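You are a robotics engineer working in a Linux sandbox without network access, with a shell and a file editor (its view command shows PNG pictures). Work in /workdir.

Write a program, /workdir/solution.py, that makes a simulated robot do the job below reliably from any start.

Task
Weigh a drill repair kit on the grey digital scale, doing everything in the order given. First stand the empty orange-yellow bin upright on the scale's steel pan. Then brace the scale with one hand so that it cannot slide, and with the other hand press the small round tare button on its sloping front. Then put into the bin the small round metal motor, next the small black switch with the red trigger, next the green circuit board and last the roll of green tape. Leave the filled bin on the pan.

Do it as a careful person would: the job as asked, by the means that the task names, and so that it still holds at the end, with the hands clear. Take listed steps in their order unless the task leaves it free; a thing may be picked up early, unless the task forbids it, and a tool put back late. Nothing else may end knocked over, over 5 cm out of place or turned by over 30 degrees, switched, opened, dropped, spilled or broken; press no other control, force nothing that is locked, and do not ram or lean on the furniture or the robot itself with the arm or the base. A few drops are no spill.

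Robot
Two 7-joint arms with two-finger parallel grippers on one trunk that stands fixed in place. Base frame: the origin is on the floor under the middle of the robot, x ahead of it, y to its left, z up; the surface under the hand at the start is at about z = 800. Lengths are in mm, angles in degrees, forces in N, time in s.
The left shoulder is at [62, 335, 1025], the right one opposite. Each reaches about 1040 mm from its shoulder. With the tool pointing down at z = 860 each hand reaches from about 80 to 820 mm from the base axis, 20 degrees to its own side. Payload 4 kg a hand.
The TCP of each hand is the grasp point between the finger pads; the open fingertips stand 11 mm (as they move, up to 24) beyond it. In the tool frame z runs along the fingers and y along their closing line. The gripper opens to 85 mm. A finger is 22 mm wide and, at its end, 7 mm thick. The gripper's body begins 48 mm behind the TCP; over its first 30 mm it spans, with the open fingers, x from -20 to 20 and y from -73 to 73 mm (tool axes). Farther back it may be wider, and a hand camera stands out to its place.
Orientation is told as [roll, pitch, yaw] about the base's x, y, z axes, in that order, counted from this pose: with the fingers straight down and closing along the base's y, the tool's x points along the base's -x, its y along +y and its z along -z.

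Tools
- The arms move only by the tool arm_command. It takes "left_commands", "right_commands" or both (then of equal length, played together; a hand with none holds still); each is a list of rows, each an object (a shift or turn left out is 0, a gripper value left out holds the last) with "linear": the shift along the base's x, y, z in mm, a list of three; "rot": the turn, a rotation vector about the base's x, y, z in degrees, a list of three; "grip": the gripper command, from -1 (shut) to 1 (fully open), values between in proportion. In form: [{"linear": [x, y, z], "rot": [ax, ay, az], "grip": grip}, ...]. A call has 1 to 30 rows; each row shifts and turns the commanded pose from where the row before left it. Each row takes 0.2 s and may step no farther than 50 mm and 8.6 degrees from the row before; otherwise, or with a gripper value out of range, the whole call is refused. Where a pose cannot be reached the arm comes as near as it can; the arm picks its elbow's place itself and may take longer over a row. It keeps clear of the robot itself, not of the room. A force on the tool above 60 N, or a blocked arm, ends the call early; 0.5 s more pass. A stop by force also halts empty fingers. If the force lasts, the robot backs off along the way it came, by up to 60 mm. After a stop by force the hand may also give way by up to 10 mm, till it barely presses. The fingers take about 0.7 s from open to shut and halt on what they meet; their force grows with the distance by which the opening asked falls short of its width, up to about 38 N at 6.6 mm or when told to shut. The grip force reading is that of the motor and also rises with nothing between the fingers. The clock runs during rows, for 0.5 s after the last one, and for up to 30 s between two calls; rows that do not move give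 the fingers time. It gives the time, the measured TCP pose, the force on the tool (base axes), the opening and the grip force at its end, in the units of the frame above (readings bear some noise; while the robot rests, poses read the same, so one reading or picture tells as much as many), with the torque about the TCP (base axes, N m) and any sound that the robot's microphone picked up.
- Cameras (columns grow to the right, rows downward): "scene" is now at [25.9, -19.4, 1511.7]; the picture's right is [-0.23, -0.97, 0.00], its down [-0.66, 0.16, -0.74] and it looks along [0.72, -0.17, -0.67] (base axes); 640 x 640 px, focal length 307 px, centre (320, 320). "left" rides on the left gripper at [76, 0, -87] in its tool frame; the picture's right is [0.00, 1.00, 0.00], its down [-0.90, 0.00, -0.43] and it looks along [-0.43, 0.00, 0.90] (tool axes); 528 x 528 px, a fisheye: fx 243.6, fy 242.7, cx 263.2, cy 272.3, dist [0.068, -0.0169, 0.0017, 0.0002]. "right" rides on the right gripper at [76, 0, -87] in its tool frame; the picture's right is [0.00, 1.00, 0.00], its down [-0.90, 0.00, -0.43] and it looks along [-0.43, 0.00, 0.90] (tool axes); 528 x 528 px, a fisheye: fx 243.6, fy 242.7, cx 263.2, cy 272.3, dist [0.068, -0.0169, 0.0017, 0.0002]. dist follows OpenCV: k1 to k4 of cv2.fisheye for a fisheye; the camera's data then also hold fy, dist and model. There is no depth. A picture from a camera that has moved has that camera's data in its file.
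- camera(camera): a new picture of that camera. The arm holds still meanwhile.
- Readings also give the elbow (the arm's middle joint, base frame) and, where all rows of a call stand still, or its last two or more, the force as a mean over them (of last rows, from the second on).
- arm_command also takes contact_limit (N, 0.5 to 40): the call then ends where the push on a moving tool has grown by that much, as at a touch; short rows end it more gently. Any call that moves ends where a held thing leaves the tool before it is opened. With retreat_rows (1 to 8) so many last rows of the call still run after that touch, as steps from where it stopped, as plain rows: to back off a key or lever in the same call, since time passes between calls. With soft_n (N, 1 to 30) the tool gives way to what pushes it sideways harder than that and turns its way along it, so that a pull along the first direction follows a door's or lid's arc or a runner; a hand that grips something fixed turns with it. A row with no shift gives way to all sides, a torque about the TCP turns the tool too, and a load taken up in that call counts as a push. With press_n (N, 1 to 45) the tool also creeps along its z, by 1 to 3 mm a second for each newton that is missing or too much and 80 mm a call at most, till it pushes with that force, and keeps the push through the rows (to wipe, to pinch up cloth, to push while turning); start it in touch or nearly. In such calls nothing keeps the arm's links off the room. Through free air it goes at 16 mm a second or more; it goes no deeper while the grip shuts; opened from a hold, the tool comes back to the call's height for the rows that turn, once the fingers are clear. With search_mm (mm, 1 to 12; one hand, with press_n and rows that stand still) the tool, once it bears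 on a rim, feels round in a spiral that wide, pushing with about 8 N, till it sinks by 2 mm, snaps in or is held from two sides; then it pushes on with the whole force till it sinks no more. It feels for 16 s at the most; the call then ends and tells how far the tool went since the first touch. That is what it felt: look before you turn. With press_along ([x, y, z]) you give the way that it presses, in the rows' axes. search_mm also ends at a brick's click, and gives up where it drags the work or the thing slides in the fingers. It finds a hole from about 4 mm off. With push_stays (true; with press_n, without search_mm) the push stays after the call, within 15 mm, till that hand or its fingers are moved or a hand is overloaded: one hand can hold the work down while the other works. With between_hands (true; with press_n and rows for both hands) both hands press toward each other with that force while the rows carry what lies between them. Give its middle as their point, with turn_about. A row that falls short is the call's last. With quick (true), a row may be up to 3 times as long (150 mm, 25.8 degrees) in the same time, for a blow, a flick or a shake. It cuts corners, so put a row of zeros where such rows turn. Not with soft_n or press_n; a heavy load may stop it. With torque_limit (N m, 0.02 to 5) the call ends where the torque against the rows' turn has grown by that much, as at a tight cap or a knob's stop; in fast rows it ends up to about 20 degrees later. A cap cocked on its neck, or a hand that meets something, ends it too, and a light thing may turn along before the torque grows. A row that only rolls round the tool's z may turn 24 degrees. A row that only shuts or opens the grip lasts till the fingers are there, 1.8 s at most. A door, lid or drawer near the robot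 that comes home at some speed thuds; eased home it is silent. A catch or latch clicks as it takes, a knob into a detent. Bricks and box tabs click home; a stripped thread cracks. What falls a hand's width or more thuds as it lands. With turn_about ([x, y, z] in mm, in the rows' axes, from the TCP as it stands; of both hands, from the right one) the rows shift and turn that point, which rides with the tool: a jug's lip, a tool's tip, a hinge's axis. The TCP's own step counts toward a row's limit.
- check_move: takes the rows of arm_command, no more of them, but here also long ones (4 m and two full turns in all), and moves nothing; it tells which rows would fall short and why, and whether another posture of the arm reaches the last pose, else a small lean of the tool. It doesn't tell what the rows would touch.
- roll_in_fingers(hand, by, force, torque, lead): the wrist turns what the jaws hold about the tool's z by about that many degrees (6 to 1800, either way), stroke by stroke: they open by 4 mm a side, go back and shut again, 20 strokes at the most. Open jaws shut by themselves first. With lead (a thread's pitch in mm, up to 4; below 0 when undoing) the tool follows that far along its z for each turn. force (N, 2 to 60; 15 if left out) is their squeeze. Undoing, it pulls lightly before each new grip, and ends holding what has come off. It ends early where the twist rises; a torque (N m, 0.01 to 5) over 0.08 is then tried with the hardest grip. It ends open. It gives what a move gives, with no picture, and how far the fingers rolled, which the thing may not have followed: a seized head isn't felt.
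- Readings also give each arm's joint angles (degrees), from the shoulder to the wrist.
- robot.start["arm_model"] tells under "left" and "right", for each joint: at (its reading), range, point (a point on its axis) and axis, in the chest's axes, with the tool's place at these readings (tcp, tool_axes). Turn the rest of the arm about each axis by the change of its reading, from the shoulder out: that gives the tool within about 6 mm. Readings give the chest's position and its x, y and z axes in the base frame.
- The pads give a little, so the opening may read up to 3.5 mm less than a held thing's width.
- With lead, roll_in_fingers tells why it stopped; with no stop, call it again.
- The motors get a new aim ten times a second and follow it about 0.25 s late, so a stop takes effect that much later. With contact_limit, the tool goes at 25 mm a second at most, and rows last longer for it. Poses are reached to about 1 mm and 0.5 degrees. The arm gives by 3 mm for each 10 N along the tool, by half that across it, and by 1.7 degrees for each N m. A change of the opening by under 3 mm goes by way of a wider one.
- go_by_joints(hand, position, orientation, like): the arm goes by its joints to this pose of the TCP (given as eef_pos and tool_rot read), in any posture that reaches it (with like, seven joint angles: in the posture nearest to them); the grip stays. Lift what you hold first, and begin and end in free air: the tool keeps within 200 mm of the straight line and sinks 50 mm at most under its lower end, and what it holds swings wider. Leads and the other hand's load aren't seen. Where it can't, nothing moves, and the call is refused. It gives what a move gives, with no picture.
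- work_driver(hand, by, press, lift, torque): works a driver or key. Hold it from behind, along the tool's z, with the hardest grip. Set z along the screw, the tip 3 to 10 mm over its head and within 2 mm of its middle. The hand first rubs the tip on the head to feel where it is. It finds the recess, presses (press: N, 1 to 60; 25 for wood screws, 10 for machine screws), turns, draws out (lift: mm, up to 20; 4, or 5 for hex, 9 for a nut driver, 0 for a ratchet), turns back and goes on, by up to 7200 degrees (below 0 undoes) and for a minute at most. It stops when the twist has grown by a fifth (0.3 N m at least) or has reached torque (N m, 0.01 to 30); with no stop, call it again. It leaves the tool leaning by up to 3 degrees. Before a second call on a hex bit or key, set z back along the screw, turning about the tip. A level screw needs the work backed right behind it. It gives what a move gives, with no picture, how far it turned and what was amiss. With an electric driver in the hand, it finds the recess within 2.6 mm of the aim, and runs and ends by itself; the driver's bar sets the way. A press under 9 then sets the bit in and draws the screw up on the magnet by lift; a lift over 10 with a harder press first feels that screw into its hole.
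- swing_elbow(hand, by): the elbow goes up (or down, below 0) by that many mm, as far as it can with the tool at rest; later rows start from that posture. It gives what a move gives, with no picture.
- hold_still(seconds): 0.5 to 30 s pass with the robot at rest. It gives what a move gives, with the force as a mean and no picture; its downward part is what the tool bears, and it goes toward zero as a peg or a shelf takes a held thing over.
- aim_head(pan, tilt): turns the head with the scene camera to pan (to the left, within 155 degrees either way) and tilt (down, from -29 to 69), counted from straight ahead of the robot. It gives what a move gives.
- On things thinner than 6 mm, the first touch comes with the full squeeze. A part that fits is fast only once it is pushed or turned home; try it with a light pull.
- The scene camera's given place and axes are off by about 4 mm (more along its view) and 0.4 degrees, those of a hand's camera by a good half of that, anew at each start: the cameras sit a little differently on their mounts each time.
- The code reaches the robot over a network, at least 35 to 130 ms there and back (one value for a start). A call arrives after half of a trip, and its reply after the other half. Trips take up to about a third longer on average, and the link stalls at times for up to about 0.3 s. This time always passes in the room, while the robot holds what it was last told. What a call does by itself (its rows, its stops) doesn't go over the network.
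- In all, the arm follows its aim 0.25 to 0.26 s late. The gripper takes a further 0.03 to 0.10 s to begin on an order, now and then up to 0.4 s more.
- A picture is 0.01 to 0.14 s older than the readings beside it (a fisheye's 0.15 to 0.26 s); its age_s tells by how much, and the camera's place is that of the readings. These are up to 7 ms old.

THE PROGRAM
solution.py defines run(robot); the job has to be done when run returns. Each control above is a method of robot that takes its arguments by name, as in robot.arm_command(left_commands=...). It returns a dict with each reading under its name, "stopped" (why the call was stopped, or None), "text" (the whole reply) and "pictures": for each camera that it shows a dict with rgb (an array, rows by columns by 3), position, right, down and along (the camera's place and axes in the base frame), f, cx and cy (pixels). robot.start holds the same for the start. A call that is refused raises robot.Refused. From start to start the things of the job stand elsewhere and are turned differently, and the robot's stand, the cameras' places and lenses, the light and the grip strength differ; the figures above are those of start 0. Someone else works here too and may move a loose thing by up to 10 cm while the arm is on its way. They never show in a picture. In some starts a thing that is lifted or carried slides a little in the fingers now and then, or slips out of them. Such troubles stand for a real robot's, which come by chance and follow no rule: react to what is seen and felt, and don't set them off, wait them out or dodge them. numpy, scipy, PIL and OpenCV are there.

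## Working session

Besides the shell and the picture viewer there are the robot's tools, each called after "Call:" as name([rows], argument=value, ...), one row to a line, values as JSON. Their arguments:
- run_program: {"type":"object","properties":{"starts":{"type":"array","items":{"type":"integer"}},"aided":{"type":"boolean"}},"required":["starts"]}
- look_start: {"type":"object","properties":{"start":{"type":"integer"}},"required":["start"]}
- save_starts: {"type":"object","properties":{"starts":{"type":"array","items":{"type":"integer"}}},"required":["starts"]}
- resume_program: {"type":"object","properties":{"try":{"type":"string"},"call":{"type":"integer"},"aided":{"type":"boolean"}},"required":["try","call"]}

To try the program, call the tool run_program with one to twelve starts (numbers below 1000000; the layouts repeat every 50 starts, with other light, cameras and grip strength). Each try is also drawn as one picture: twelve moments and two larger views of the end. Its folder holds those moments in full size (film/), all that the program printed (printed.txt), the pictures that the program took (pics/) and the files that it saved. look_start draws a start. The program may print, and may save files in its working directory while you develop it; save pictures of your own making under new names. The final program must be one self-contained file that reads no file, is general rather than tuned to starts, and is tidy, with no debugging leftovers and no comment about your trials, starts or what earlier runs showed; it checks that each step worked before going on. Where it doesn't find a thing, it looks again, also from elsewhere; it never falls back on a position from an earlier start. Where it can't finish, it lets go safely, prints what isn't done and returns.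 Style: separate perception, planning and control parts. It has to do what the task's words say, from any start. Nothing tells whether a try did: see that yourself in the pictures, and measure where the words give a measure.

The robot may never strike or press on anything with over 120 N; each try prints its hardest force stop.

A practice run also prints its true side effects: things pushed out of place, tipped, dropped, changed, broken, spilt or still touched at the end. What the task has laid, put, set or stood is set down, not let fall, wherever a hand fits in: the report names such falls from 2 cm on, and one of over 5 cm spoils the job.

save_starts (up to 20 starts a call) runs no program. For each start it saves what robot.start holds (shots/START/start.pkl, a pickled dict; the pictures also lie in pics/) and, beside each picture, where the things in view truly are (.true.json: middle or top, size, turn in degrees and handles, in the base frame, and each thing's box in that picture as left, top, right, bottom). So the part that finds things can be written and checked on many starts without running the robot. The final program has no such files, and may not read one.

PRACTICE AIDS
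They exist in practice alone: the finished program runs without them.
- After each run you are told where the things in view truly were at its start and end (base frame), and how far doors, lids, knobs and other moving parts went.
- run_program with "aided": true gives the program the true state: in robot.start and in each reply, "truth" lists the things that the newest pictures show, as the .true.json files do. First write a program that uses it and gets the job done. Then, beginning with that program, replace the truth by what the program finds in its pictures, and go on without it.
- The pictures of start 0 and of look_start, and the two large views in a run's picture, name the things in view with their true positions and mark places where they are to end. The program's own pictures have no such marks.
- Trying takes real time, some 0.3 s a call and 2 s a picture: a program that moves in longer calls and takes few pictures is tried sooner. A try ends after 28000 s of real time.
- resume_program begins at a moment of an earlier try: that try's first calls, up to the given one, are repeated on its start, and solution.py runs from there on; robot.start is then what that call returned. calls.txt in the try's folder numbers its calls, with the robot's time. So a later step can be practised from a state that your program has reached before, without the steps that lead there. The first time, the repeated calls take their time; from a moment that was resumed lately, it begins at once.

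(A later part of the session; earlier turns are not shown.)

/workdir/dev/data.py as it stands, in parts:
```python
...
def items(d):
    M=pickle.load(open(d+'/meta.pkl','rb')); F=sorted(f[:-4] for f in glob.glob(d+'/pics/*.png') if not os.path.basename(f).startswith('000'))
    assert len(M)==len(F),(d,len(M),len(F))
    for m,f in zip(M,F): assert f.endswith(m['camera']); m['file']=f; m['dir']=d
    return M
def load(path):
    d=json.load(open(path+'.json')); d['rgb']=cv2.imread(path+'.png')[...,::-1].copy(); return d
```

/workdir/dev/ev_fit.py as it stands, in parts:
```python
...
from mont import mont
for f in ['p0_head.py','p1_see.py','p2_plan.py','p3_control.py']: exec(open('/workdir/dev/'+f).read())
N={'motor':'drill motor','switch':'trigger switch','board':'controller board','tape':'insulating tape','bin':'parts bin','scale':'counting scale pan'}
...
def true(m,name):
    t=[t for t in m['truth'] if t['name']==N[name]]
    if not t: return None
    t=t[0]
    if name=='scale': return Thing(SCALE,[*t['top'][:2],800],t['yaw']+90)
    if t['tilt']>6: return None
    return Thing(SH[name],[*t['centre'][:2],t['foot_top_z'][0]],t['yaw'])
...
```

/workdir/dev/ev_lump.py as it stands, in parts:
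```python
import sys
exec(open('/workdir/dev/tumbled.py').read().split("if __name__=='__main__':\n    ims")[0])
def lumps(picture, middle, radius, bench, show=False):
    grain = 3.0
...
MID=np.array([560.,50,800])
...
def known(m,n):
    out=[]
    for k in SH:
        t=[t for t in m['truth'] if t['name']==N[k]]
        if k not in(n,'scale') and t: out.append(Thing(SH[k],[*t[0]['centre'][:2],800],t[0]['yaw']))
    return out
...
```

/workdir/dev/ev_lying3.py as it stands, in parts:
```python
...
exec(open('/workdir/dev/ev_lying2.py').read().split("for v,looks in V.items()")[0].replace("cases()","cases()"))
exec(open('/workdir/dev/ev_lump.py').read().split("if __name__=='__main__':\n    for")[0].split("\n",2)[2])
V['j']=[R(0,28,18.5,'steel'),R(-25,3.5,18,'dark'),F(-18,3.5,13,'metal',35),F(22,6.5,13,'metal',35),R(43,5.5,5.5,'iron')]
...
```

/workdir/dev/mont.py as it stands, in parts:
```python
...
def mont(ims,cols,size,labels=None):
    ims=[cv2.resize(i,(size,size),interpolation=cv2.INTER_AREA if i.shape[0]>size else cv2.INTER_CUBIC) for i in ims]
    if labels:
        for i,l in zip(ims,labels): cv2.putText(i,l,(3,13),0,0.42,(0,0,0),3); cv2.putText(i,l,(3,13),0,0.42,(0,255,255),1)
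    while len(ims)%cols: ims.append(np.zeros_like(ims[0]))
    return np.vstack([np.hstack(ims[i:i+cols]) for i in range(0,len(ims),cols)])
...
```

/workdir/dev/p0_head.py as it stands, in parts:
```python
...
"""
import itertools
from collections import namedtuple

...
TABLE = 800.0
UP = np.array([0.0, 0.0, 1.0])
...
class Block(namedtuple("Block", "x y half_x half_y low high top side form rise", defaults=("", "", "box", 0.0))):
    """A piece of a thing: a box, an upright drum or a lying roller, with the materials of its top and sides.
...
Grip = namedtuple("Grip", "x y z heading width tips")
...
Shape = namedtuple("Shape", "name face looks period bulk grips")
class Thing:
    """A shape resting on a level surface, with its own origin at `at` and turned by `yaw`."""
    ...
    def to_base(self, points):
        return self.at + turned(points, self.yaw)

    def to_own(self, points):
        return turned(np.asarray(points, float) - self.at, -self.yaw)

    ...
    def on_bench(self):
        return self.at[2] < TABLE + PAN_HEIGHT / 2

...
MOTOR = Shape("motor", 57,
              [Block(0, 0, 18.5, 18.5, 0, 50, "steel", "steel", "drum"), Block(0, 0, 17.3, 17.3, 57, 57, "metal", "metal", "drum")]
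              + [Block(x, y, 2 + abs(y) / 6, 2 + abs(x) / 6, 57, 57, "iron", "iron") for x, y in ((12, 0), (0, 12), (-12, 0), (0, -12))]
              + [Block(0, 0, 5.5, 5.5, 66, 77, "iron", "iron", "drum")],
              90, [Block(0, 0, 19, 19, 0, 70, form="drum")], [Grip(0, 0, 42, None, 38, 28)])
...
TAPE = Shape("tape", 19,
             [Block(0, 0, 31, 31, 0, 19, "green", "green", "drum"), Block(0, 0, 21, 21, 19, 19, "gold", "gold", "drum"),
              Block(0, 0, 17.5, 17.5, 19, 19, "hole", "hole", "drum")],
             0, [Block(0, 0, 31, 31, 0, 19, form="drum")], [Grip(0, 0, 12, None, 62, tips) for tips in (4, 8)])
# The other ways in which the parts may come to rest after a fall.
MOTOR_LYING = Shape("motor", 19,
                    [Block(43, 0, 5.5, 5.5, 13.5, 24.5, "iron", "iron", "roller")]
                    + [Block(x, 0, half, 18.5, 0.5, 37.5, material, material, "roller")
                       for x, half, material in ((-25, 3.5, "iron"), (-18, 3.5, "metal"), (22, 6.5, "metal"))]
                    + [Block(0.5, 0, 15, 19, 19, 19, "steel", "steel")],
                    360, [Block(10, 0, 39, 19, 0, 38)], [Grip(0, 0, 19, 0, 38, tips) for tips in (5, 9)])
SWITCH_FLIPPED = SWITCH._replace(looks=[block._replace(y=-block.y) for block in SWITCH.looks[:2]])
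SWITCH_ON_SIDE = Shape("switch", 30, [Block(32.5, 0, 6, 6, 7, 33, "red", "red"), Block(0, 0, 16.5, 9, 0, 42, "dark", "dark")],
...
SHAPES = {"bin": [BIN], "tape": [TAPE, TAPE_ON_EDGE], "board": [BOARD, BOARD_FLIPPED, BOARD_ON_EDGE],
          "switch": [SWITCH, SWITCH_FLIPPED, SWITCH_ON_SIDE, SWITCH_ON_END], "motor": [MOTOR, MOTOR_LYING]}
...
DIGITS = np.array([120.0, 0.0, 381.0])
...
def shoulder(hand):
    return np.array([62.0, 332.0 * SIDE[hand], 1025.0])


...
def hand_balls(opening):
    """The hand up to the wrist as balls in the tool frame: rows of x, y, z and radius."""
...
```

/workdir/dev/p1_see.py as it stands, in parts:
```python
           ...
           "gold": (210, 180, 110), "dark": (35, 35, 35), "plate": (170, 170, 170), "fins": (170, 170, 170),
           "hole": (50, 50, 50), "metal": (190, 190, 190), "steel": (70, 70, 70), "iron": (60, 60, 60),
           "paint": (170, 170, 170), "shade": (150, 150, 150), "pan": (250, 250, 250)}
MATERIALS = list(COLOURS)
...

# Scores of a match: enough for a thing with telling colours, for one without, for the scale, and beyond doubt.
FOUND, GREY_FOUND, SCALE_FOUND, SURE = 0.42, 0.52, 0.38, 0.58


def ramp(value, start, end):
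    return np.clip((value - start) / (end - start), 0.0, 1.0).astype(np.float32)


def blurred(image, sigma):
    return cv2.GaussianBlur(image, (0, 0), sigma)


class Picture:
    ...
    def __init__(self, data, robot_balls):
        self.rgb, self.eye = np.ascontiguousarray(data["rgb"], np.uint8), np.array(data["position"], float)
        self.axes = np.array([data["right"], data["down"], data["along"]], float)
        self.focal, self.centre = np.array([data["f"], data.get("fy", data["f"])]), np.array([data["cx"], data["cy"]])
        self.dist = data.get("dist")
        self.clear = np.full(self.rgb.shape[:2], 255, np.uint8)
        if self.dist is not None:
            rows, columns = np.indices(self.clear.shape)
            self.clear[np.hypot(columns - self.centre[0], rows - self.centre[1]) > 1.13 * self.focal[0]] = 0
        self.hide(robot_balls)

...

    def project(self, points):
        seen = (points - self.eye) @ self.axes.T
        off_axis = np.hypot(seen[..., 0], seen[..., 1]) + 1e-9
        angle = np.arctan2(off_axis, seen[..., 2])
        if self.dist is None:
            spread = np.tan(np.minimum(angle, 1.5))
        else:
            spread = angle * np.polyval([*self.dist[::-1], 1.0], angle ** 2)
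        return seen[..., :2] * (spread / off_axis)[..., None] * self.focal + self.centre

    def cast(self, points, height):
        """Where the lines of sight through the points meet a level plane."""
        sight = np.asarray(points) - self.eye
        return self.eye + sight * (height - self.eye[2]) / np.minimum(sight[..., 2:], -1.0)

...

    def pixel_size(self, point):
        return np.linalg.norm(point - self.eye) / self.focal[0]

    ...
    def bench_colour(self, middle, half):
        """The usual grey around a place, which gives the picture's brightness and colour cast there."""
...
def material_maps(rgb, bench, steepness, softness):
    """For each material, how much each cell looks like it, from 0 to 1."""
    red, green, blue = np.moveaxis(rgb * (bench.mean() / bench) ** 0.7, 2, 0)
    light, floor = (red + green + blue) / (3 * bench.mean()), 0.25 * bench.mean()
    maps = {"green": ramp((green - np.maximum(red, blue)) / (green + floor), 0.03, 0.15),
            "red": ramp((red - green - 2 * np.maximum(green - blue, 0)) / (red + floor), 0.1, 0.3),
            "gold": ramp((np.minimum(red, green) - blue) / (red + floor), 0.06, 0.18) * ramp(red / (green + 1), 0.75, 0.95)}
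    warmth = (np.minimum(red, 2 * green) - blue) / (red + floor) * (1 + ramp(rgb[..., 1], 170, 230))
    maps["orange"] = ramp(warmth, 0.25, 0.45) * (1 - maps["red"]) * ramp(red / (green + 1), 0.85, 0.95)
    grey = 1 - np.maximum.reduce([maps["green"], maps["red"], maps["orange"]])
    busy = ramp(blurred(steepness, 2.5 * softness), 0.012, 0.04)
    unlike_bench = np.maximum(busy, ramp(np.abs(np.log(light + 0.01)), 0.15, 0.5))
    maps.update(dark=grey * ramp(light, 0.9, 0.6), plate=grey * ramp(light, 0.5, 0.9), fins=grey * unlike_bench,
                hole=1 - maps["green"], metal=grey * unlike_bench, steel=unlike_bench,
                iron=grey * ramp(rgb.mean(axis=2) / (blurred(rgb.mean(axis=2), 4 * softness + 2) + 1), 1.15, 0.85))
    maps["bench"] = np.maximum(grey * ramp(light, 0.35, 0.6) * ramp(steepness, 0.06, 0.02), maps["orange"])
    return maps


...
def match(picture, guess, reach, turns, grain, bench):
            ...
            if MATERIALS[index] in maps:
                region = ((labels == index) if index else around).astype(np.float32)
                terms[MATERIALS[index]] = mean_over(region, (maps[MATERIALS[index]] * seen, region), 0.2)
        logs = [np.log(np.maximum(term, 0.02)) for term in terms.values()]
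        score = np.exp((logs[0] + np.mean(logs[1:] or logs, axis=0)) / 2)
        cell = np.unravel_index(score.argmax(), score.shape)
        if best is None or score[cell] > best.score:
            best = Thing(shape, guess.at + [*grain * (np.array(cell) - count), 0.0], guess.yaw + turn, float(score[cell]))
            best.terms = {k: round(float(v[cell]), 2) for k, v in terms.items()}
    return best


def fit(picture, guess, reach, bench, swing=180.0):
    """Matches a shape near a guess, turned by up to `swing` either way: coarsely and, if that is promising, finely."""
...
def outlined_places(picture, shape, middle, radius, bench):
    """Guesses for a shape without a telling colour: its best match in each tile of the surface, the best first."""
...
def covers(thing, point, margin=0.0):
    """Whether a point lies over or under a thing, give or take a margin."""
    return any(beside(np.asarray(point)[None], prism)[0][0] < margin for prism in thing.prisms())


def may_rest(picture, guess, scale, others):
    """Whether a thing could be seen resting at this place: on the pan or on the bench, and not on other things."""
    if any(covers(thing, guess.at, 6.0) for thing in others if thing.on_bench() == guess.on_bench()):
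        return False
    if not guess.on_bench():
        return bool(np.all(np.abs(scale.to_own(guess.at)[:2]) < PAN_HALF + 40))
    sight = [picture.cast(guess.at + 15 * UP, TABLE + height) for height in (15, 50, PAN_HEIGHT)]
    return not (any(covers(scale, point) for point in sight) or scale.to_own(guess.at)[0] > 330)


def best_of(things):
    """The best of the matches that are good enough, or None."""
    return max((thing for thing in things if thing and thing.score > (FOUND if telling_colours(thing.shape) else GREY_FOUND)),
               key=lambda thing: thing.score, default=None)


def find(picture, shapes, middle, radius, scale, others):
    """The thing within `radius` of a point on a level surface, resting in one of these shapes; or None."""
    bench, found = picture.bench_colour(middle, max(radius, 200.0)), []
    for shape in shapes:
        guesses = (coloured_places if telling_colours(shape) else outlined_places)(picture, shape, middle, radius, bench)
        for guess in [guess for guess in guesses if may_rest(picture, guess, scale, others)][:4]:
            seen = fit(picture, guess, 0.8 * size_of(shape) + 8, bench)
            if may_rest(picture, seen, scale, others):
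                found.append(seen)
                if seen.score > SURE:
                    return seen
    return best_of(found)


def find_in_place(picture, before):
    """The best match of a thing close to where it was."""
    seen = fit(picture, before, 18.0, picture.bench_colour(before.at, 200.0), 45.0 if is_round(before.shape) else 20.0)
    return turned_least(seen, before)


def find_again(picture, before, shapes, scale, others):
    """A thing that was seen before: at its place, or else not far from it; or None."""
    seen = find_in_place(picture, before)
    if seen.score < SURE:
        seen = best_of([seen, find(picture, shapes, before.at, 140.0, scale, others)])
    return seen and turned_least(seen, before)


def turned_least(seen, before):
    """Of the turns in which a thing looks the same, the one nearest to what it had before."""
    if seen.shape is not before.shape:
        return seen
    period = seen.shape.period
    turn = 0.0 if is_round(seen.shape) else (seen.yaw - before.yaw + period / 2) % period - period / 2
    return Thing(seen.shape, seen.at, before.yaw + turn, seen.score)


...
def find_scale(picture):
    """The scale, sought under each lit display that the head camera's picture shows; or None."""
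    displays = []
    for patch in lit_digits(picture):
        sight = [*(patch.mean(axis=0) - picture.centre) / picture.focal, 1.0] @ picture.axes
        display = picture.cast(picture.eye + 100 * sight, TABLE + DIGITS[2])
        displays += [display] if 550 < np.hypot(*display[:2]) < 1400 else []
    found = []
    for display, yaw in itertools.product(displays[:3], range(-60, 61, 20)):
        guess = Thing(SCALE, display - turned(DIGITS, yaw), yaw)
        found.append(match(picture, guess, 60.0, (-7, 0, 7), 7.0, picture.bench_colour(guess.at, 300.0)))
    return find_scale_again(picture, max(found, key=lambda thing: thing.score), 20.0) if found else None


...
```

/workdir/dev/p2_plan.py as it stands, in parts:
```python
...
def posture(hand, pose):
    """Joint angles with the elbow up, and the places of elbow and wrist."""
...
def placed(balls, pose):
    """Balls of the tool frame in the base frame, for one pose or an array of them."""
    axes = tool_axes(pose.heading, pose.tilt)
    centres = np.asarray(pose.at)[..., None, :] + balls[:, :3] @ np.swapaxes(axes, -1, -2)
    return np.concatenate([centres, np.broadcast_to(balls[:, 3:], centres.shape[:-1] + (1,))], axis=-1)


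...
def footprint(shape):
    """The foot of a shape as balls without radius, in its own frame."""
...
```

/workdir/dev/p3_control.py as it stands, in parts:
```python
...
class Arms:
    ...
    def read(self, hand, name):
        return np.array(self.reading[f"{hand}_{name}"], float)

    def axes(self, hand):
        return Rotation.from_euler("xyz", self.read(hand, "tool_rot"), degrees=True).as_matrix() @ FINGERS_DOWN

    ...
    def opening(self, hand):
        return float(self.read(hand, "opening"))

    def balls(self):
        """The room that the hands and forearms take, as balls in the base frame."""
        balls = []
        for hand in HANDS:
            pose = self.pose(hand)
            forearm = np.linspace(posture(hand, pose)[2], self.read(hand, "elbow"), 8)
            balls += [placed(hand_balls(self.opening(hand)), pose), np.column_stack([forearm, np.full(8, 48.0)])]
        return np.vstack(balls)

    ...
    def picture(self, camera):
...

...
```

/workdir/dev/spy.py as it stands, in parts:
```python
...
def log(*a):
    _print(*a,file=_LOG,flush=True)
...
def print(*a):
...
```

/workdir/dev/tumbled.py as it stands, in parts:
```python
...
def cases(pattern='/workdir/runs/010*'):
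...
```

```bash
cd /workdir && cat dev/a.txt dev/b.txt
```

```text
f 17 0  | [] false 0.43 [-849.   21.] 21s | [] false 0.42 [-190.  562.] 4s | [] false 0.41 [-612. -609.] 26s
f 18 90  | [(4, 0.52)] false 0.4 [-600. -408.] 23s | [(1, 0.43)] false 0.4 [168. 196.] 4s | [(3, 0.49)] false 0.39 [ -13. -613.] 23s
f 22 0  | [] false 0.44 [-261. -397.] 28s | [] false 0.39 [-176. -833.] 5s | [] false 0.48 [-755.  -13.] 26s
f 27 90  | [(4, 0.46)] false 0.47 [-409. -115.] 31s | [] false 0.38 [-333. -637.] 5s | [(3, 0.52)] false 0.45 [-389. -175.] 36s
f 31 90  | [(0, 0.51)] false 0.43 [-764.  203.] 29s | [(0, 0.45)] false 0.38 [  71. -388.] 7s | [(0, 0.49)] false 0.37 [-442.  632.] 24s
f 37 0  | [] false 0.46 [-410.  584.] 25s | [] false 0.41 [-218. -630.] 5s | [] false 0.42 [-474.  216.] 25s
e 17 0  | [] false 0.58 [-625. -134.] 32s | [] false 0.46 [301. 248.] 5s | [] false 0.58 [-625. -627.] 33s
e 18 90  | [(5, 0.52)] false 0.51 [-847.  270.] 24s | [] false 0.45 [ 20. 559.] 5s | [] false 0.53 [ -12. -615.] 28s
e 22 0  | [] false 0.6 [ -98. -628.] 33s | [] false 0.46 [-117.  344.] 6s | [] false 0.5 [-306.  509.] 34s
e 27 90  | [] false 0.54 [-698. -307.] 37s | [] false 0.47 [ 142. -524.] 6s | [] false 0.52 [-540. -522.] 35s
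e 31 90  | [(0, 0.57)] false 0.56 [-753.  455.] 28s | [] false 0.5 [  85. -592.] 6s | [(1, 0.52)] false 0.55 [-460.  674.] 19s
e 37 0  | [] false 0.5 [-394.  564.] 16s | [] false 0.46 [ 128. -347.] 3s | [] false 0.46 [-624.  600.] 16s
h 17 0  | [] false 0.55 [-812.   10.] 21s | [] false 0.41 [ 157. -570.] 3s | [] false 0.52 [-625. -629.] 23s
h 18 90  | [] false 0.49 [-688.  156.] 19s | [] false 0.47 [-832.  463.] 3s | [] false 0.53 [ -12. -615.] 20s
h 22 0  | [] false 0.55 [-102. -629.] 21s | [] false 0.45 [247. 424.] 5s | [] false 0.48 [-737.  -13.] 25s
h 27 90  | [] false 0.49 [-493. -499.] 25s | [] false 0.45 [ 140. -541.] 5s | [] false 0.54 [-503. -481.] 29s
h 31 90  | [(2, 0.51)] false 0.51 [-746.  448.] 26s | [] false 0.47 [241. 489.] 6s | [(1, 0.51)] false 0.48 [-77. 442.] 20s
h 37 0  | [] false 0.48 [-394.  564.] 22s | [] false 0.44 [ 122. -350.] 5s | [] false 0.4 [-604.  577.] 22s
j 17 0  | [] false 0.51 [-796.   22.] 30s | [] false 0.46 [ 163. -554.] 6s | [] false 0.57 [-621. -631.] 36s
j 18 90  | [] false 0.54 [-690.  176.] 31s | [(4, 0.45)] false 0.46 [  81. -209.] 5s | [] false 0.52 [-214. -409.] 24s
j 22 0  | [] false 0.53 [-103. -617.] 35s | [] false 0.48 [-126.  335.] 6s | [] false 0.5 [-757.  -12.] 35s
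j 27 90  | [] false 0.52 [-733. -330.] 39s | [(5, 0.51)] false 0.47 [ 148. -531.] 8s | [] false 0.53 [-1015.   105.] 39s
j 31 90  | [(0, 0.52)] false 0.57 [-738.  440.] 30s | [] false 0.45 [ 131. -362.] 6s | [(1, 0.49)] false 0.43 [-315.  513.] 22s
j 37 0  | [] false 0.49 [-835.  -13.] 20s | [] false 0.47 [ 132. -337.] 3s | [] false 0.48 [-761.  473.] 16s
```

```bash
cd /workdir && export OMP_NUM_THREADS=1 OPENBLAS_NUM_THREADS=1 && mkdir -p dev/bak3 && cp dev/p[0-4]_*.py dev/bak3/ && python3 - <<'E'
import re
def edit(f,pairs):
    s=open('/workdir/dev/'+f).read()
    for a,b in pairs:
        assert s.count(a)==1,(f,a,s.count(a))
        s=s.replace(a,b)
    open('/workdir/dev/'+f,'w').write(s)
s=open('/workdir/dev/p0_head.py').read()
old=s[s.index('MOTOR_LYING = Shape'):s.index('SWITCH_FLIPPED =')]
edit('p0_head.py',[(old,'''MOTOR_LYING = Shape("motor", 19,
                    [Block(0, 0, 28, 18.5, 0.5, 37.5, "steel", "steel", "roller"), Block(-25, 0, 3.5, 18, 1, 37, "dark", "dark", "roller"),
                     Block(-18, 0, 3.5, 13, 35, 35, "shine", "shine"), Block(22, 0, 6.5, 13, 35, 35, "shine", "shine"),
                     Block(43, 0, 5.5, 5.5, 13.5, 24.5, "iron", "iron", "roller")],
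                    360, [Block(10, 0, 39, 19, 0, 38)], [Grip(0, 0, 19, 0, 38, tips) for tips in (5, 9)])
'''),('import itertools\n','import copy\nimport itertools\n')])
s=open('/workdir/dev/p1_see.py').read()
edit('p1_see.py',[
('"iron": (60, 60, 60),\n           "paint"','"iron": (60, 60, 60),\n           "shine": (170, 170, 170), "paint"'),
('steel=unlike_bench,\n','steel=unlike_bench, shine=ramp(light, 0.7, 1.3),\n'),
('''# Scores of a match: enough for a thing with telling colours, for one without, for the scale, and beyond doubt.
FOUND, GREY_FOUND, SCALE_FOUND, SURE = 0.42, 0.52, 0.38, 0.58
''','''# Scores of a match: enough for most things, for small round grey ones, for the scale, and beyond doubt.
FOUND, GREY_FOUND, SCALE_FOUND, SURE = 0.42, 0.52, 0.38, 0.58
# The share of that score which will do for a fallen thing, as it may lean on something.
LENIENT = 0.78
'''),
('''        self.dist = data.get("dist")
''','''        self.dist, self.only_changes = data.get("dist"), False
'''),
('''    def project(self, points):''','''    def changes_since(self, earlier):
        """This picture of the head camera with all hidden that looked the same in an earlier one."""
        pixels = np.dstack(np.indices(self.clear.shape)[::-1])
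        before = cv2.remap(earlier.rgb, earlier.project(self.point_at(pixels)).astype(np.float32), None, cv2.INTER_LINEAR)
        ratio = np.log((blurred(self.rgb.astype(np.float32), 1.5) + 30) / (blurred(before.astype(np.float32), 1.5) + 30))
        changed = blurred(np.abs(ratio - np.median(ratio, axis=(0, 1))).max(axis=2), 2.0) > 0.1
        changes = copy.copy(self)
        changes.clear, changes.only_changes = self.clear * cv2.dilate(changed.astype(np.uint8), np.ones((19, 19), np.uint8)), True
        return changes

    def point_at(self, pixels):
        """Points a metre ahead of the head camera that are seen at these pixels."""
        return self.eye + 1000 * (self.axes[2] + (pixels - self.centre) / self.focal @ self.axes[:2])

    def project(self, points):'''),
('''        sight = [*(patch.mean(axis=0) - picture.centre) / picture.focal, 1.0] @ picture.axes
        display = picture.cast(picture.eye + 100 * sight, TABLE + DIGITS[2])
''','''        display = picture.cast(picture.point_at(patch.mean(axis=0)), TABLE + DIGITS[2])
'''),
(s[s.index('def best_of'):s.index('def find(picture')],'''def best_of(things, share=1.0):
    """The best of the matches that reach this share of the score that is enough, or None."""
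    return max((thing for thing in things if thing and thing.score > (GREY_FOUND if thing.shape is MOTOR else share * FOUND)),
               key=lambda thing: thing.score, default=None)


'''),
('def find(picture, shapes, middle, radius, scale, others):','def find(picture, shapes, middle, radius, scale, others, share=1.0):'),
('    return best_of(found)\n','    return best_of(found, share)\n'),
(s[s.index('def find_again'):s.index('def turned_least')],'''def find_again(picture, before, shapes, scale, others, share=1.0):
    """A thing that was seen before: at its place, or else not far from it; or None."""
    seen = best_of([find_in_place(picture, before)], share)
    rival = None if seen and seen.score > SURE else find(picture, shapes, before.at, 140.0, scale, others, share)
    return turned_least(rival, before) if rival and not (seen and seen.score > 0.92 * rival.score) else seen


'''),
('''            best.terms = {k: round(float(v[cell]), 2) for k, v in terms.items()}
''',''),
])
E
cat > dev/ev_chg.py <<'E'
import sys
exec(open('/workdir/dev/ev_lump.py').read().split("if __name__=='__main__':\n    for")[0])
ims=[];labs=[]
def res(f,at): return '-' if f is None else f"{SHAPES[f.shape.name].index(f.shape)}:{f.score:.2f}@{np.linalg.norm((f.at-at)[:2]):.0f}"
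for d,n,t,a,s,h,h2,M in cases()[int(args[0])::2]:
    sc=true(M[0],'scale'); at=np.array([*t['centre'][:2],800]); others=known(s,n); t0=time.time()
    ch=pic(s).changes_since(pic(M[0])); plain=[x for x in SHAPES[n] if x is not MOTOR_LYING]
    r=[find(ch,SHAPES[n],MID,680,sc,others,LENIENT),find(pic(a),plain,MID,680,sc,others),find(pic(s),plain,MID,680,sc,others)]
    hid=others+[Thing(TAPE._replace(bulk=[Block(0,0,55,55,0,20,form='drum')]),at,0)]
    fl=[find(ch,SHAPES[n],MID,680,sc,hid,0.1),find(pic(a),plain,MID,680,sc,hid,0.1),find(pic(s),plain,MID,680,sc,hid,0.1)]+[find(pic(m),SHAPES[n],sc.at+105*UP,190,sc,others,0.1) for m in (a,s)]
    print(d[-2:],n,int(t['tilt']),'chg,hand,scene',[res(f,at) for f in r],'false',[res(f,at) for f in fl],round(time.time()-t0),flush=True)
    if n=='motor':
        im=ch.rgb[...,::-1].copy(); im[ch.clear==0]//=3; ims.append(im); labs.append(d[-2:])
if ims: cv2.imwrite(f'/workdir/dev/m{args[0]}.png',mont(ims,3,640,labs))
E
(python3 dev/ev_chg.py 0 > dev/a.txt &  python3 dev/ev_chg.py 1 > dev/b.txt; wait); sort dev/a.txt dev/b.txt
```

```text
17 board 0 chg,hand,scene ['0:0.56@3', '0:0.57@2', '0:0.56@3'] false ['2:0.38@433', '2:0.37@449', '2:0.30@552', '-', '-'] 21
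17 motor 0 chg,hand,scene ['0:0.66@4', '0:0.56@482', '0:0.66@4'] false ['1:0.38@525', '0:0.56@482', '-', '1:0.29@459', '1:0.36@367'] 46
17 switch 0 chg,hand,scene ['0:0.67@4', '0:0.67@2', '0:0.68@4'] false ['-', '3:0.27@128', '3:0.16@530', '-', '-'] 5
17 tape 180 chg,hand,scene ['0:0.66@4', '0:0.69@2', '0:0.64@3'] false ['1:0.38@484', '1:0.25@240', '1:0.24@490', '-', '-'] 4
18 board 0 chg,hand,scene ['0:0.49@3', '0:0.59@2', '0:0.49@3'] false ['2:0.37@553', '-', '2:0.38@404', '-', '-'] 17
18 motor 90 chg,hand,scene ['1:0.43@2', '-', '-'] false ['1:0.39@596', '-', '-', '1:0.25@371', '1:0.39@445'] 50
18 switch 180 chg,hand,scene ['1:0.62@1', '1:0.63@2', '1:0.62@1'] false ['-', '-', '-', '-', '-'] 6
18 tape 180 chg,hand,scene ['0:0.67@5', '0:0.68@4', '0:0.67@5'] false ['1:0.42@428', '1:0.26@361', '1:0.29@283', '-', '-'] 4
22 board 0 chg,hand,scene ['0:0.48@6', '0:0.57@2', '0:0.44@6'] false ['-', '-', '2:0.36@602', '-', '-'] 12
22 board 0 chg,hand,scene ['2:0.42@523', '0:0.49@2', '-'] false ['2:0.42@523', '2:0.34@472', '2:0.35@354', '-', '-'] 23
22 motor 0 chg,hand,scene ['0:0.59@3', '0:0.54@635', '0:0.59@3'] false ['1:0.34@462', '0:0.54@635', '-', '1:0.28@204', '1:0.34@427'] 40
22 switch 23 chg,hand,scene ['-', '-', '-'] false ['-', '-', '3:0.24@604', '-', '-'] 5
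22 tape 90 chg,hand,scene ['0:0.47@5', '-', '0:0.47@5'] false ['1:0.39@478', '1:0.24@409', '1:0.32@270', '-', '-'] 5
27 board 147 chg,hand,scene ['2:0.41@618', '-', '2:0.43@354'] false ['2:0.41@618', '2:0.36@338', '2:0.43@354', '-', '-'] 30
27 motor 90 chg,hand,scene ['1:0.37@632', '-', '-'] false ['1:0.37@632', '-', '-', '1:0.31@232', '1:0.36@400'] 65
27 switch 180 chg,hand,scene ['1:0.54@11', '2:0.44@666', '1:0.54@11'] false ['3:0.37@260', '2:0.44@666', '2:0.27@252', '-', '-'] 18
27 tape 0 chg,hand,scene ['0:0.66@9', '0:0.69@2', '0:0.66@9'] false ['1:0.42@576', '1:0.40@325', '1:0.37@288', '-', '-'] 5
31 board 0 chg,hand,scene ['0:0.50@7', '0:0.62@3', '0:0.50@7'] false ['-', '-', '2:0.25@530', '-', '0:0.23@219'] 12
31 motor 90 chg,hand,scene ['1:0.43@4', '0:0.53@471', '-'] false ['1:0.36@198', '0:0.53@471', '-', '1:0.29@392', '1:0.35@521'] 50
31 switch 180 chg,hand,scene ['1:0.66@9', '1:0.67@3', '1:0.66@9'] false ['-', '-', '2:0.34@447', '-', '-'] 11
31 tape 0 chg,hand,scene ['0:0.68@8', '0:0.68@3', '0:0.68@8'] false ['-', '1:0.21@493', '0:0.18@688', '-', '0:0.17@170'] 3
37 board 0 chg,hand,scene ['0:0.47@5', '0:0.60@1', '0:0.47@5'] false ['2:0.33@692', '2:0.30@248', '2:0.38@450', '-', '-'] 16
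37 motor 0 chg,hand,scene ['0:0.64@4', '0:0.64@2', '0:0.64@4'] false ['1:0.44@150', '-', '-', '-', '1:0.37@563'] 31
37 switch 90 chg,hand,scene ['2:0.65@3', '2:0.61@2', '2:0.65@3'] false ['-', '-', '-', '-', '-'] 8
37 tape 57 chg,hand,scene ['0:0.54@13', '-', '0:0.54@13'] false ['1:0.39@653', '-', '1:0.35@367', '-', '-'] 5
```

View /workdir/dev/m0.png

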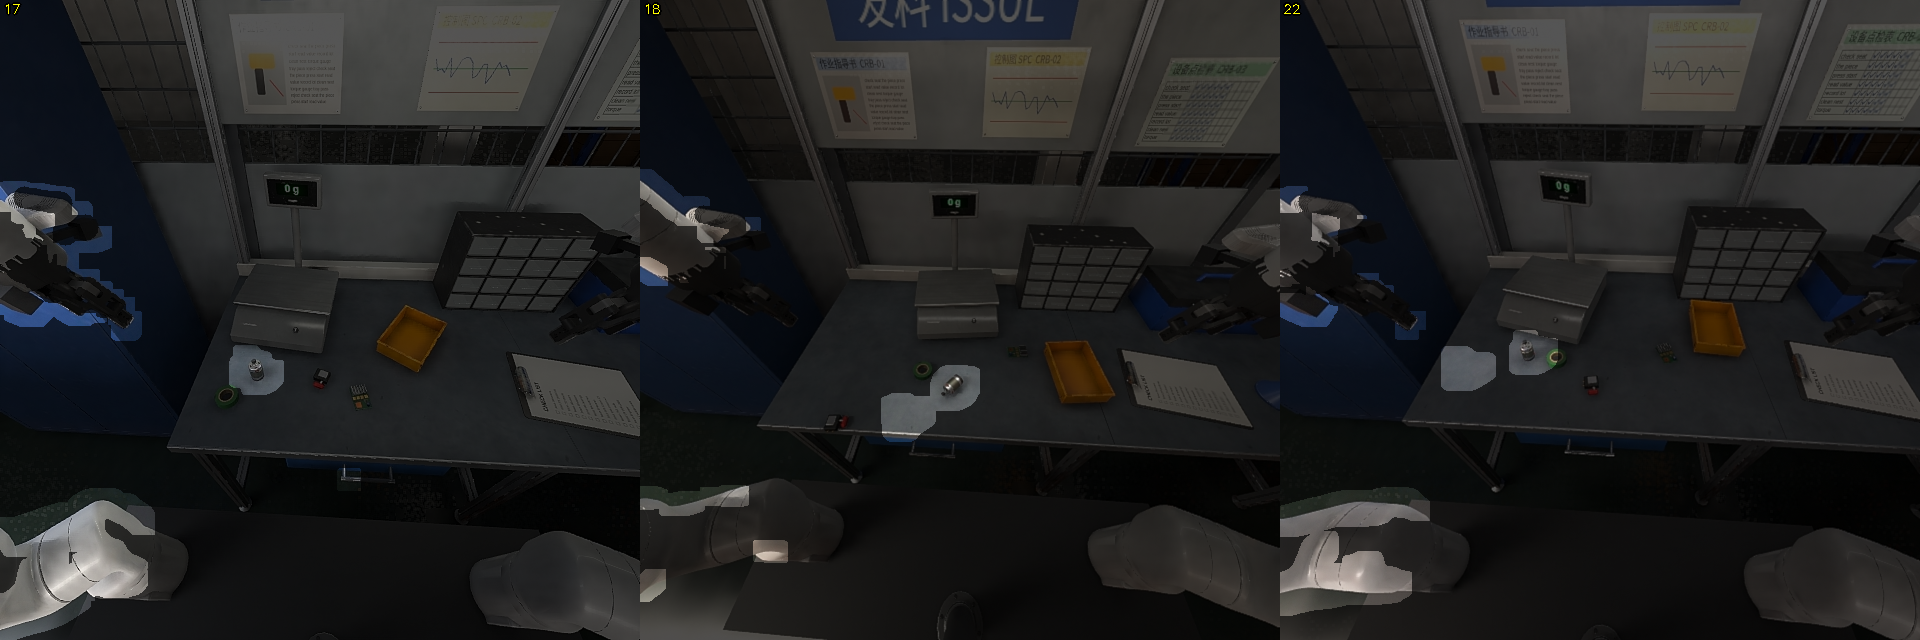

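```bash
cd /workdir && export OMP_NUM_THREADS=1 OPENBLAS_NUM_THREADS=1 && cat > dev/t.py <<'E'
import sys
exec(open('/workdir/dev/ev_lump.py').read().split("if __name__=='__main__':\n    for")[0])
ims=[];labs=[]
for d,n,t,a,s,h,h2,M in cases():
    if (d[-2:],n) not in (('17','motor'),('22','motor'),('31','motor'),('27','switch')): continue
    sc=true(M[0],'scale'); p=pic(a); f=find(p,[x for x in SHAPES[n] if x is not MOTOR_LYING],MID,680,sc,known(s,n))
    im=p.rgb[...,::-1].copy(); im[p.clear==0]//=2; cv2.circle(im,p.project(f.at+30*UP).astype(int).tolist(),22,(255,0,255),1)
    ims+=[im]; labs+=[f'{d[-2:]} {np.round(f.at)} {f.score:.2f}']; print(np.round(sc.to_own(f.at)),np.round(p.eye),t['centre'])
cv2.imwrite('/workdir/dev/m0.png',mont(ims,4,480,labs))
E
python3 dev/t.py; cat dev/lay.py | head -30
```

```text
[-789.   21.    0.] [ 691.  128. 1138.] [490.0, 218.0, 828.0]
[-105. -622.    0.] [ 639.  231. 1089.] [554.0, 262.0, 828.0]
[-867.  331.    0.] [ 804.  118. 1094.] [638.0, 128.0, 809.0]
[-735.  436.    0.] [ 687.  158. 1097.] [357.0, 169.0, 819.0]
import json,pickle,glob,numpy as np,cv2,os
for s in sorted(int(x) for x in os.listdir('shots')):
    d=pickle.load(open(f'shots/{s}/start.pkl','rb'))
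    T={}
    for c in ['scene','left','right']:
        for t in json.load(open(f'shots/{s}/pics/000_{c}.true.json'))['things']: T.setdefault(t['name'],t)
    o=f'{s:2d} '
    for n in ['parts bin','counting scale pan','counting scale tare button','drill motor','trigger switch','controller board','insulating tape']:
        t=T.get(n)
        if t is None: o+=' none |';continue
        p=t.get('centre',t.get('top'))
        o+=f"{p[0]:4.0f},{p[1]:4.0f},{p[2]:3.0f} {t.get('yaw',0):4.0f}|"
    print(o)
    print('      ',[T[n].get('size') for n in T if 'size' in T[n]] if s<4 else '', d['left_eef_pos'],d['right_eef_pos'],d['head pan, tilt'],d['chest position'],d['pictures']['scene']['f'], set(T)-{'parts bin','counting scale pan','counting scale tare button','drill motor','trigger switch','controller board','insulating tape','counting scale','motor pinion','switch trigger'})
```

View /workdir/dev/m0.png

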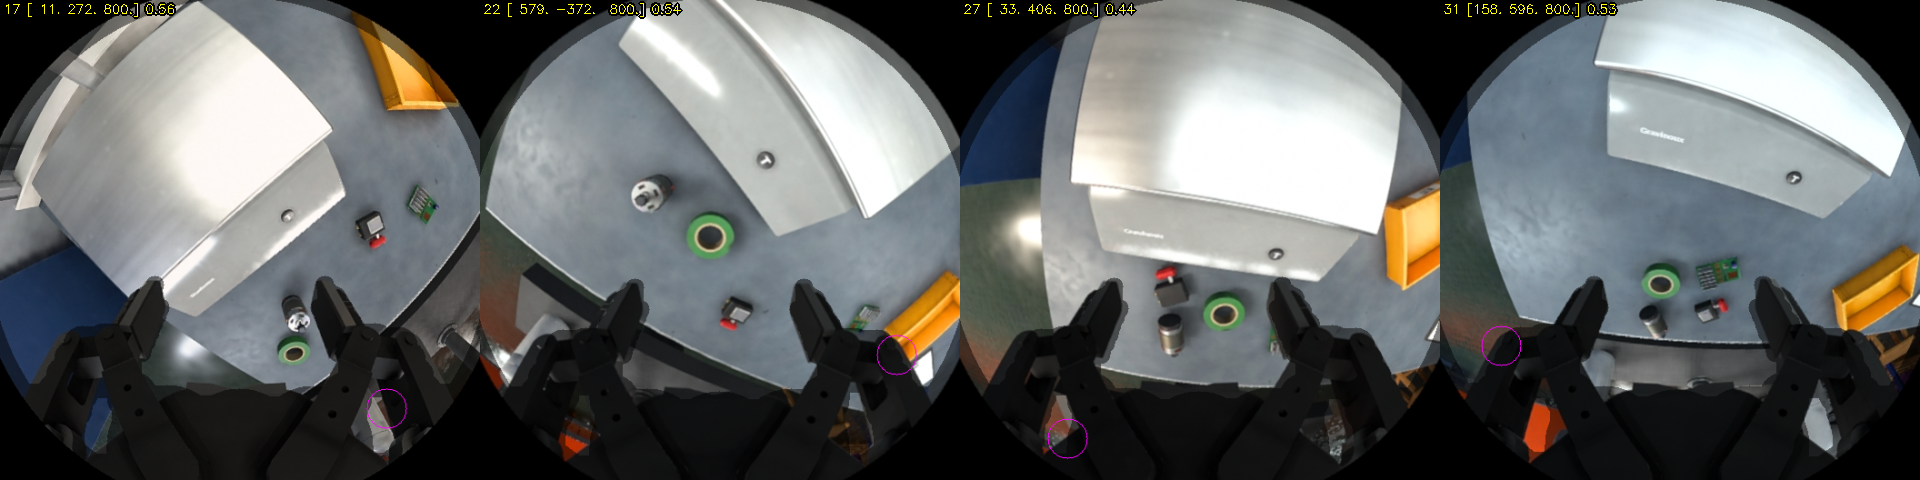

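```bash
cd /workdir && export OMP_NUM_THREADS=1 OPENBLAS_NUM_THREADS=1 && cat > dev/edit.py <<'E'
def edit(f,pairs):
    s=open('/workdir/dev/'+f).read()
    for a,b in pairs:
        assert s.count(a)==1,(f,a,s.count(a))
        s=s.replace(a,b)
    open('/workdir/dev/'+f,'w').write(s)
def between(f,a,b):
    s=open('/workdir/dev/'+f).read(); i=s.index(a); return s[i:s.index(b,i)] if b else s[i:]
E
python3 - <<'E'
import sys; sys.path.insert(0,'/workdir/dev')
from edit import *
edit('p1_see.py',[
('''    def pixel_size(self, point):''','''    def shows(self, thing):
        """Whether the greater part of a thing would be in view."""
        pixels = self.project(thing.to_base(footprint(thing.shape)[:, :3] + thing.shape.face * UP))
        return cv2.remap(self.clear, pixels[None].astype(np.float32), None, cv2.INTER_NEAREST).mean() > 0.6 * 255

    def pixel_size(self, point):'''),
('''    if any(covers(thing, guess.at, 6.0) for thing in others if thing.on_bench() == guess.on_bench()):
''','''    if not picture.shows(guess) or any(covers(thing, guess.at, 6.0) for thing in others if thing.on_bench() == guess.on_bench()):
'''),
('''    return not (any(covers(scale, point) for point in sight) or scale.to_own(guess.at)[0] > 330)''',
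 '''    return guess.at[0] > 150 and scale.to_own(guess.at)[0] < 330 and not any(covers(scale, point) for point in sight)'''),
('''        changes.clear, changes.only_changes = self.clear * cv2.dilate(changed.astype(np.uint8), np.ones((19, 19), np.uint8)), True
''','''        changes.clear, changes.only_changes = self.clear * cv2.dilate(changed.astype(np.uint8), np.ones((19, 19), np.uint8)), True
'''),
('''        before = cv2.remap(earlier.rgb, earlier.project(self.point_at(pixels)).astype(np.float32), None, cv2.INTER_LINEAR)
''','''        pixels = earlier.project(self.point_at(pixels)).astype(np.float32)
        before, seen = (cv2.remap(image, pixels, None, cv2.INTER_LINEAR) for image in (earlier.rgb, earlier.clear))
'''),
('''        changed = blurred(np.abs(ratio - np.median(ratio, axis=(0, 1))).max(axis=2), 2.0) > 0.1
''','''        changed = blurred(np.abs(ratio - np.median(ratio, axis=(0, 1))).max(axis=2), 2.0) > 0.1
        changed &= cv2.erode(seen & self.clear, np.ones((15, 15), np.uint8)) > 0
'''),
])
edit('p3_control.py',[
('''        """The room that the hands and forearms take, as balls in the base frame."""''','''        """The room that the hands and arms take, as balls in the base frame."""'''),
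('''            forearm = np.linspace(posture(hand, pose)[2], self.read(hand, "elbow"), 8)
            balls += [placed(hand_balls(self.opening(hand)), pose), np.column_stack([forearm, np.full(8, 48.0)])]
''','''            arm = np.linspace([*posture(hand, pose)[2], 48.0], [*self.read(hand, "elbow"), 50.0], 8)
            balls += [placed(hand_balls(self.opening(hand)), pose), arm, np.linspace(arm[-1], [*shoulder(hand), 75.0], 10)]
'''),
])
E
python3 - <<'E'
import json,glob,numpy as np
P=[];S=[]
for f in glob.glob('/workdir/shots/*/pics/000_scene.true.json'):
    T={t['name']:t for t in json.load(open(f))['things']}
    if 'counting scale pan' not in T: continue
    s=T['counting scale pan']; a=np.radians(s['yaw']+90)
    for n in ['parts bin','drill motor','trigger switch','controller board','insulating tape']:
        if n in T:
            p=np.array(T[n]['centre'][:2]); d=p-s['top'][:2]; P.append([*p,d[0]*np.cos(a)+d[1]*np.sin(a),-d[0]*np.sin(a)+d[1]*np.cos(a)])
print(np.min(P,0),np.max(P,0))
E
(python3 dev/ev_chg.py 0 > dev/a.txt &  python3 dev/ev_chg.py 1 > dev/b.txt; wait); sort dev/a.txt dev/b.txt | tr -d "'"
```

```text
[ 246.         -530.         -545.90614523 -595.02265842] [975.         610.          56.14610945 407.31368514]
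17 board 0 chg,hand,scene [0:0.56@3, 0:0.57@2, 0:0.56@3] false [-, 2:0.37@449, 1:0.29@207, -, -] 14
17 motor 0 chg,hand,scene [0:0.66@4, 0:0.66@2, 0:0.66@4] false [-, -, -, 1:0.28@466, 1:0.36@367] 42
17 switch 0 chg,hand,scene [0:0.67@4, 0:0.67@2, 0:0.68@4] false [-, 3:0.27@128, 3:0.16@530, -, -] 5
17 tape 180 chg,hand,scene [0:0.66@4, 0:0.69@2, 0:0.65@3] false [-, 1:0.25@240, 1:0.23@467, -, -] 4
18 board 0 chg,hand,scene [0:0.49@3, 0:0.59@2, 0:0.49@3] false [2:0.39@596, -, 2:0.38@404, -, -] 12
18 motor 90 chg,hand,scene [1:0.43@2, -, -] false [-, -, -, 1:0.25@374, 1:0.39@445] 34
18 switch 180 chg,hand,scene [1:0.62@1, 1:0.63@2, 1:0.62@1] false [-, -, -, -, -] 7
18 tape 180 chg,hand,scene [0:0.67@5, 0:0.68@4, 0:0.67@5] false [1:0.41@428, 1:0.24@451, 1:0.29@283, -, -] 5
22 board 0 chg,hand,scene [-, 0:0.49@2, -] false [-, 2:0.29@236, 2:0.35@354, -, -] 18
22 board 0 chg,hand,scene [0:0.48@6, 0:0.57@2, 0:0.44@6] false [-, -, 2:0.36@602, -, -] 11
22 motor 0 chg,hand,scene [0:0.59@3, 0:0.70@3, 0:0.59@3] false [-, -, -, 1:0.28@204, 1:0.34@427] 29
22 switch 23 chg,hand,scene [-, -, -] false [-, -, 3:0.24@604, -, -] 5
22 tape 90 chg,hand,scene [0:0.47@3, -, 0:0.47@5] false [-, 1:0.24@409, 1:0.32@270, -, -] 4
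27 board 147 chg,hand,scene [1:0.35@17, -, 2:0.43@354] false [-, 2:0.36@338, 2:0.43@354, -, -] 17
27 motor 90 chg,hand,scene [-, -, -] false [1:0.28@250, -, -, -, 1:0.36@400] 41
27 switch 180 chg,hand,scene [1:0.54@11, -, 1:0.54@11] false [-, -, 2:0.27@252, -, -] 8
27 tape 0 chg,hand,scene [0:0.66@9, 0:0.69@2, 0:0.66@9] false [1:0.34@710, 1:0.40@325, 1:0.37@288, -, -] 3
31 board 0 chg,hand,scene [0:0.50@7, 0:0.62@3, 0:0.50@7] false [-, -, 2:0.25@663, -, 0:0.23@219] 10
31 motor 90 chg,hand,scene [1:0.43@4, -, -] false [-, -, -, 1:0.29@339, 1:0.35@521] 38
31 switch 180 chg,hand,scene [1:0.66@9, 1:0.67@3, 1:0.66@9] false [-, -, 2:0.34@447, -, -] 10
31 tape 0 chg,hand,scene [0:0.68@8, 0:0.68@3, 0:0.68@8] false [-, 1:0.20@527, 0:0.18@688, -, 0:0.17@170] 2
37 board 0 chg,hand,scene [0:0.47@5, 0:0.60@1, 0:0.47@5] false [-, 2:0.30@248, 2:0.38@451, -, -] 12
37 motor 0 chg,hand,scene [0:0.64@4, 0:0.64@2, 0:0.64@4] false [-, -, -, -, 1:0.37@563] 19
37 switch 90 chg,hand,scene [2:0.65@3, 2:0.61@2, 2:0.65@3] false [-, -, -, -, -] 5
37 tape 57 chg,hand,scene [0:0.54@13, -, 0:0.54@13] false [1:0.41@684, -, 1:0.35@367, -, -] 4
```

```bash
cd /workdir && export OMP_NUM_THREADS=1 OPENBLAS_NUM_THREADS=1 && cat > dev/t.py <<'E'
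import sys
exec(open('/workdir/dev/ev_lump.py').read().split("if __name__=='__main__':\n    for")[0])
ims=[];labs=[]
for d,n,t,a,s,h,h2,M in cases():
    if (d[-2:],n) not in (('27','motor'),('18','motor'),('31','motor')): continue
    sc=true(M[0],'scale'); at=np.array([*t['centre'][:2],800]); p=pic(s).changes_since(pic(M[0])); b=p.bench_colour(MID,680); o=known(s,n)
    print(d[-2:],b,pic(s).bench_colour(MID,680),pic(s).bench_colour(at,200))
    for g in outlined_places(p,MOTOR_LYING,MID,680,b)[:5]:
        f=fit(p,g,45,b); print('  ',np.round(g.at-at),round(g.score,2),may_rest(p,g,sc,o),'->',np.round(f.at-at),round(f.yaw),round(f.score,2),may_rest(p,f,sc,o),p.shows(f))
    im=p.rgb[...,::-1].copy(); im[p.clear==0]//=3; c=p.project(at).astype(int); ims.append(im[c[1]-60:c[1]+60,c[0]-60:c[0]+60]); labs.append(d[-2:])
cv2.imwrite('/workdir/dev/m0.png',mont(ims,3,400,labs))
E
python3 dev/t.py
```

```text
18 [92.13043  95.608696 96.652176] [93.23203  95.189156 94.60529 ] [90.578354 94.8929   96.19391 ]
   [-11. -12.   0.] 0.37 True -> [2. 1. 0.] 140 0.43 True True
   [-384.  326.    0.] 0.35 False -> [-428.  323.    0.] -1 0.38 False False
   [69. 74.  0.] 0.3 False -> [67. 74.  0.] 2 0.34 False False
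   [-322.  634.    0.] 0.29 False -> [-352.  657.    0.] 81 0.33 False False
   [ 40. 108.   0.] 0.28 False -> [68. 71.  0.] -7 0.33 False False
27 [83.166664 88.066666 91.73333 ] [85.6072  90.20501 92.91236] [88.22437  93.69704  96.741455]
   [-570.  264.    0.] 0.38 False -> [-570.  263.    0.] 4 0.4 False False
   [184.  32.   0.] 0.36 False -> [182.  28.   0.] 90 0.36 False False
   [184.  25.   0.] 0.36 False -> [182.  29.   0.] 90 0.36 False False
   [ 78. -61.   0.] 0.34 False -> [ 78. -61.   0.] 31 0.34 False False
   [188. 251.   0.] 0.31 False -> [188. 248.   0.] 2 0.31 False False
31 [95.62069  71.31035  63.551723] [92.203705 68.58951  60.910492] [96.514565 71.75566  63.580906]
   [3. 1. 0.] 0.39 True -> [4. 1. 0.] -156 0.43 True True
   [  30. -106.    0.] 0.36 False -> [  30. -105.    0.] -59 0.35 False True
   [-108. -169.    0.] 0.35 False -> [-108. -166.    0.] 90 0.36 False False
   [-191.  324.    0.] 0.32 False -> [-191.  319.    0.] 108 0.35 False False
   [-355.  213.    0.] 0.32 False -> [-357.  217.    0.] 0 0.34 False False
```

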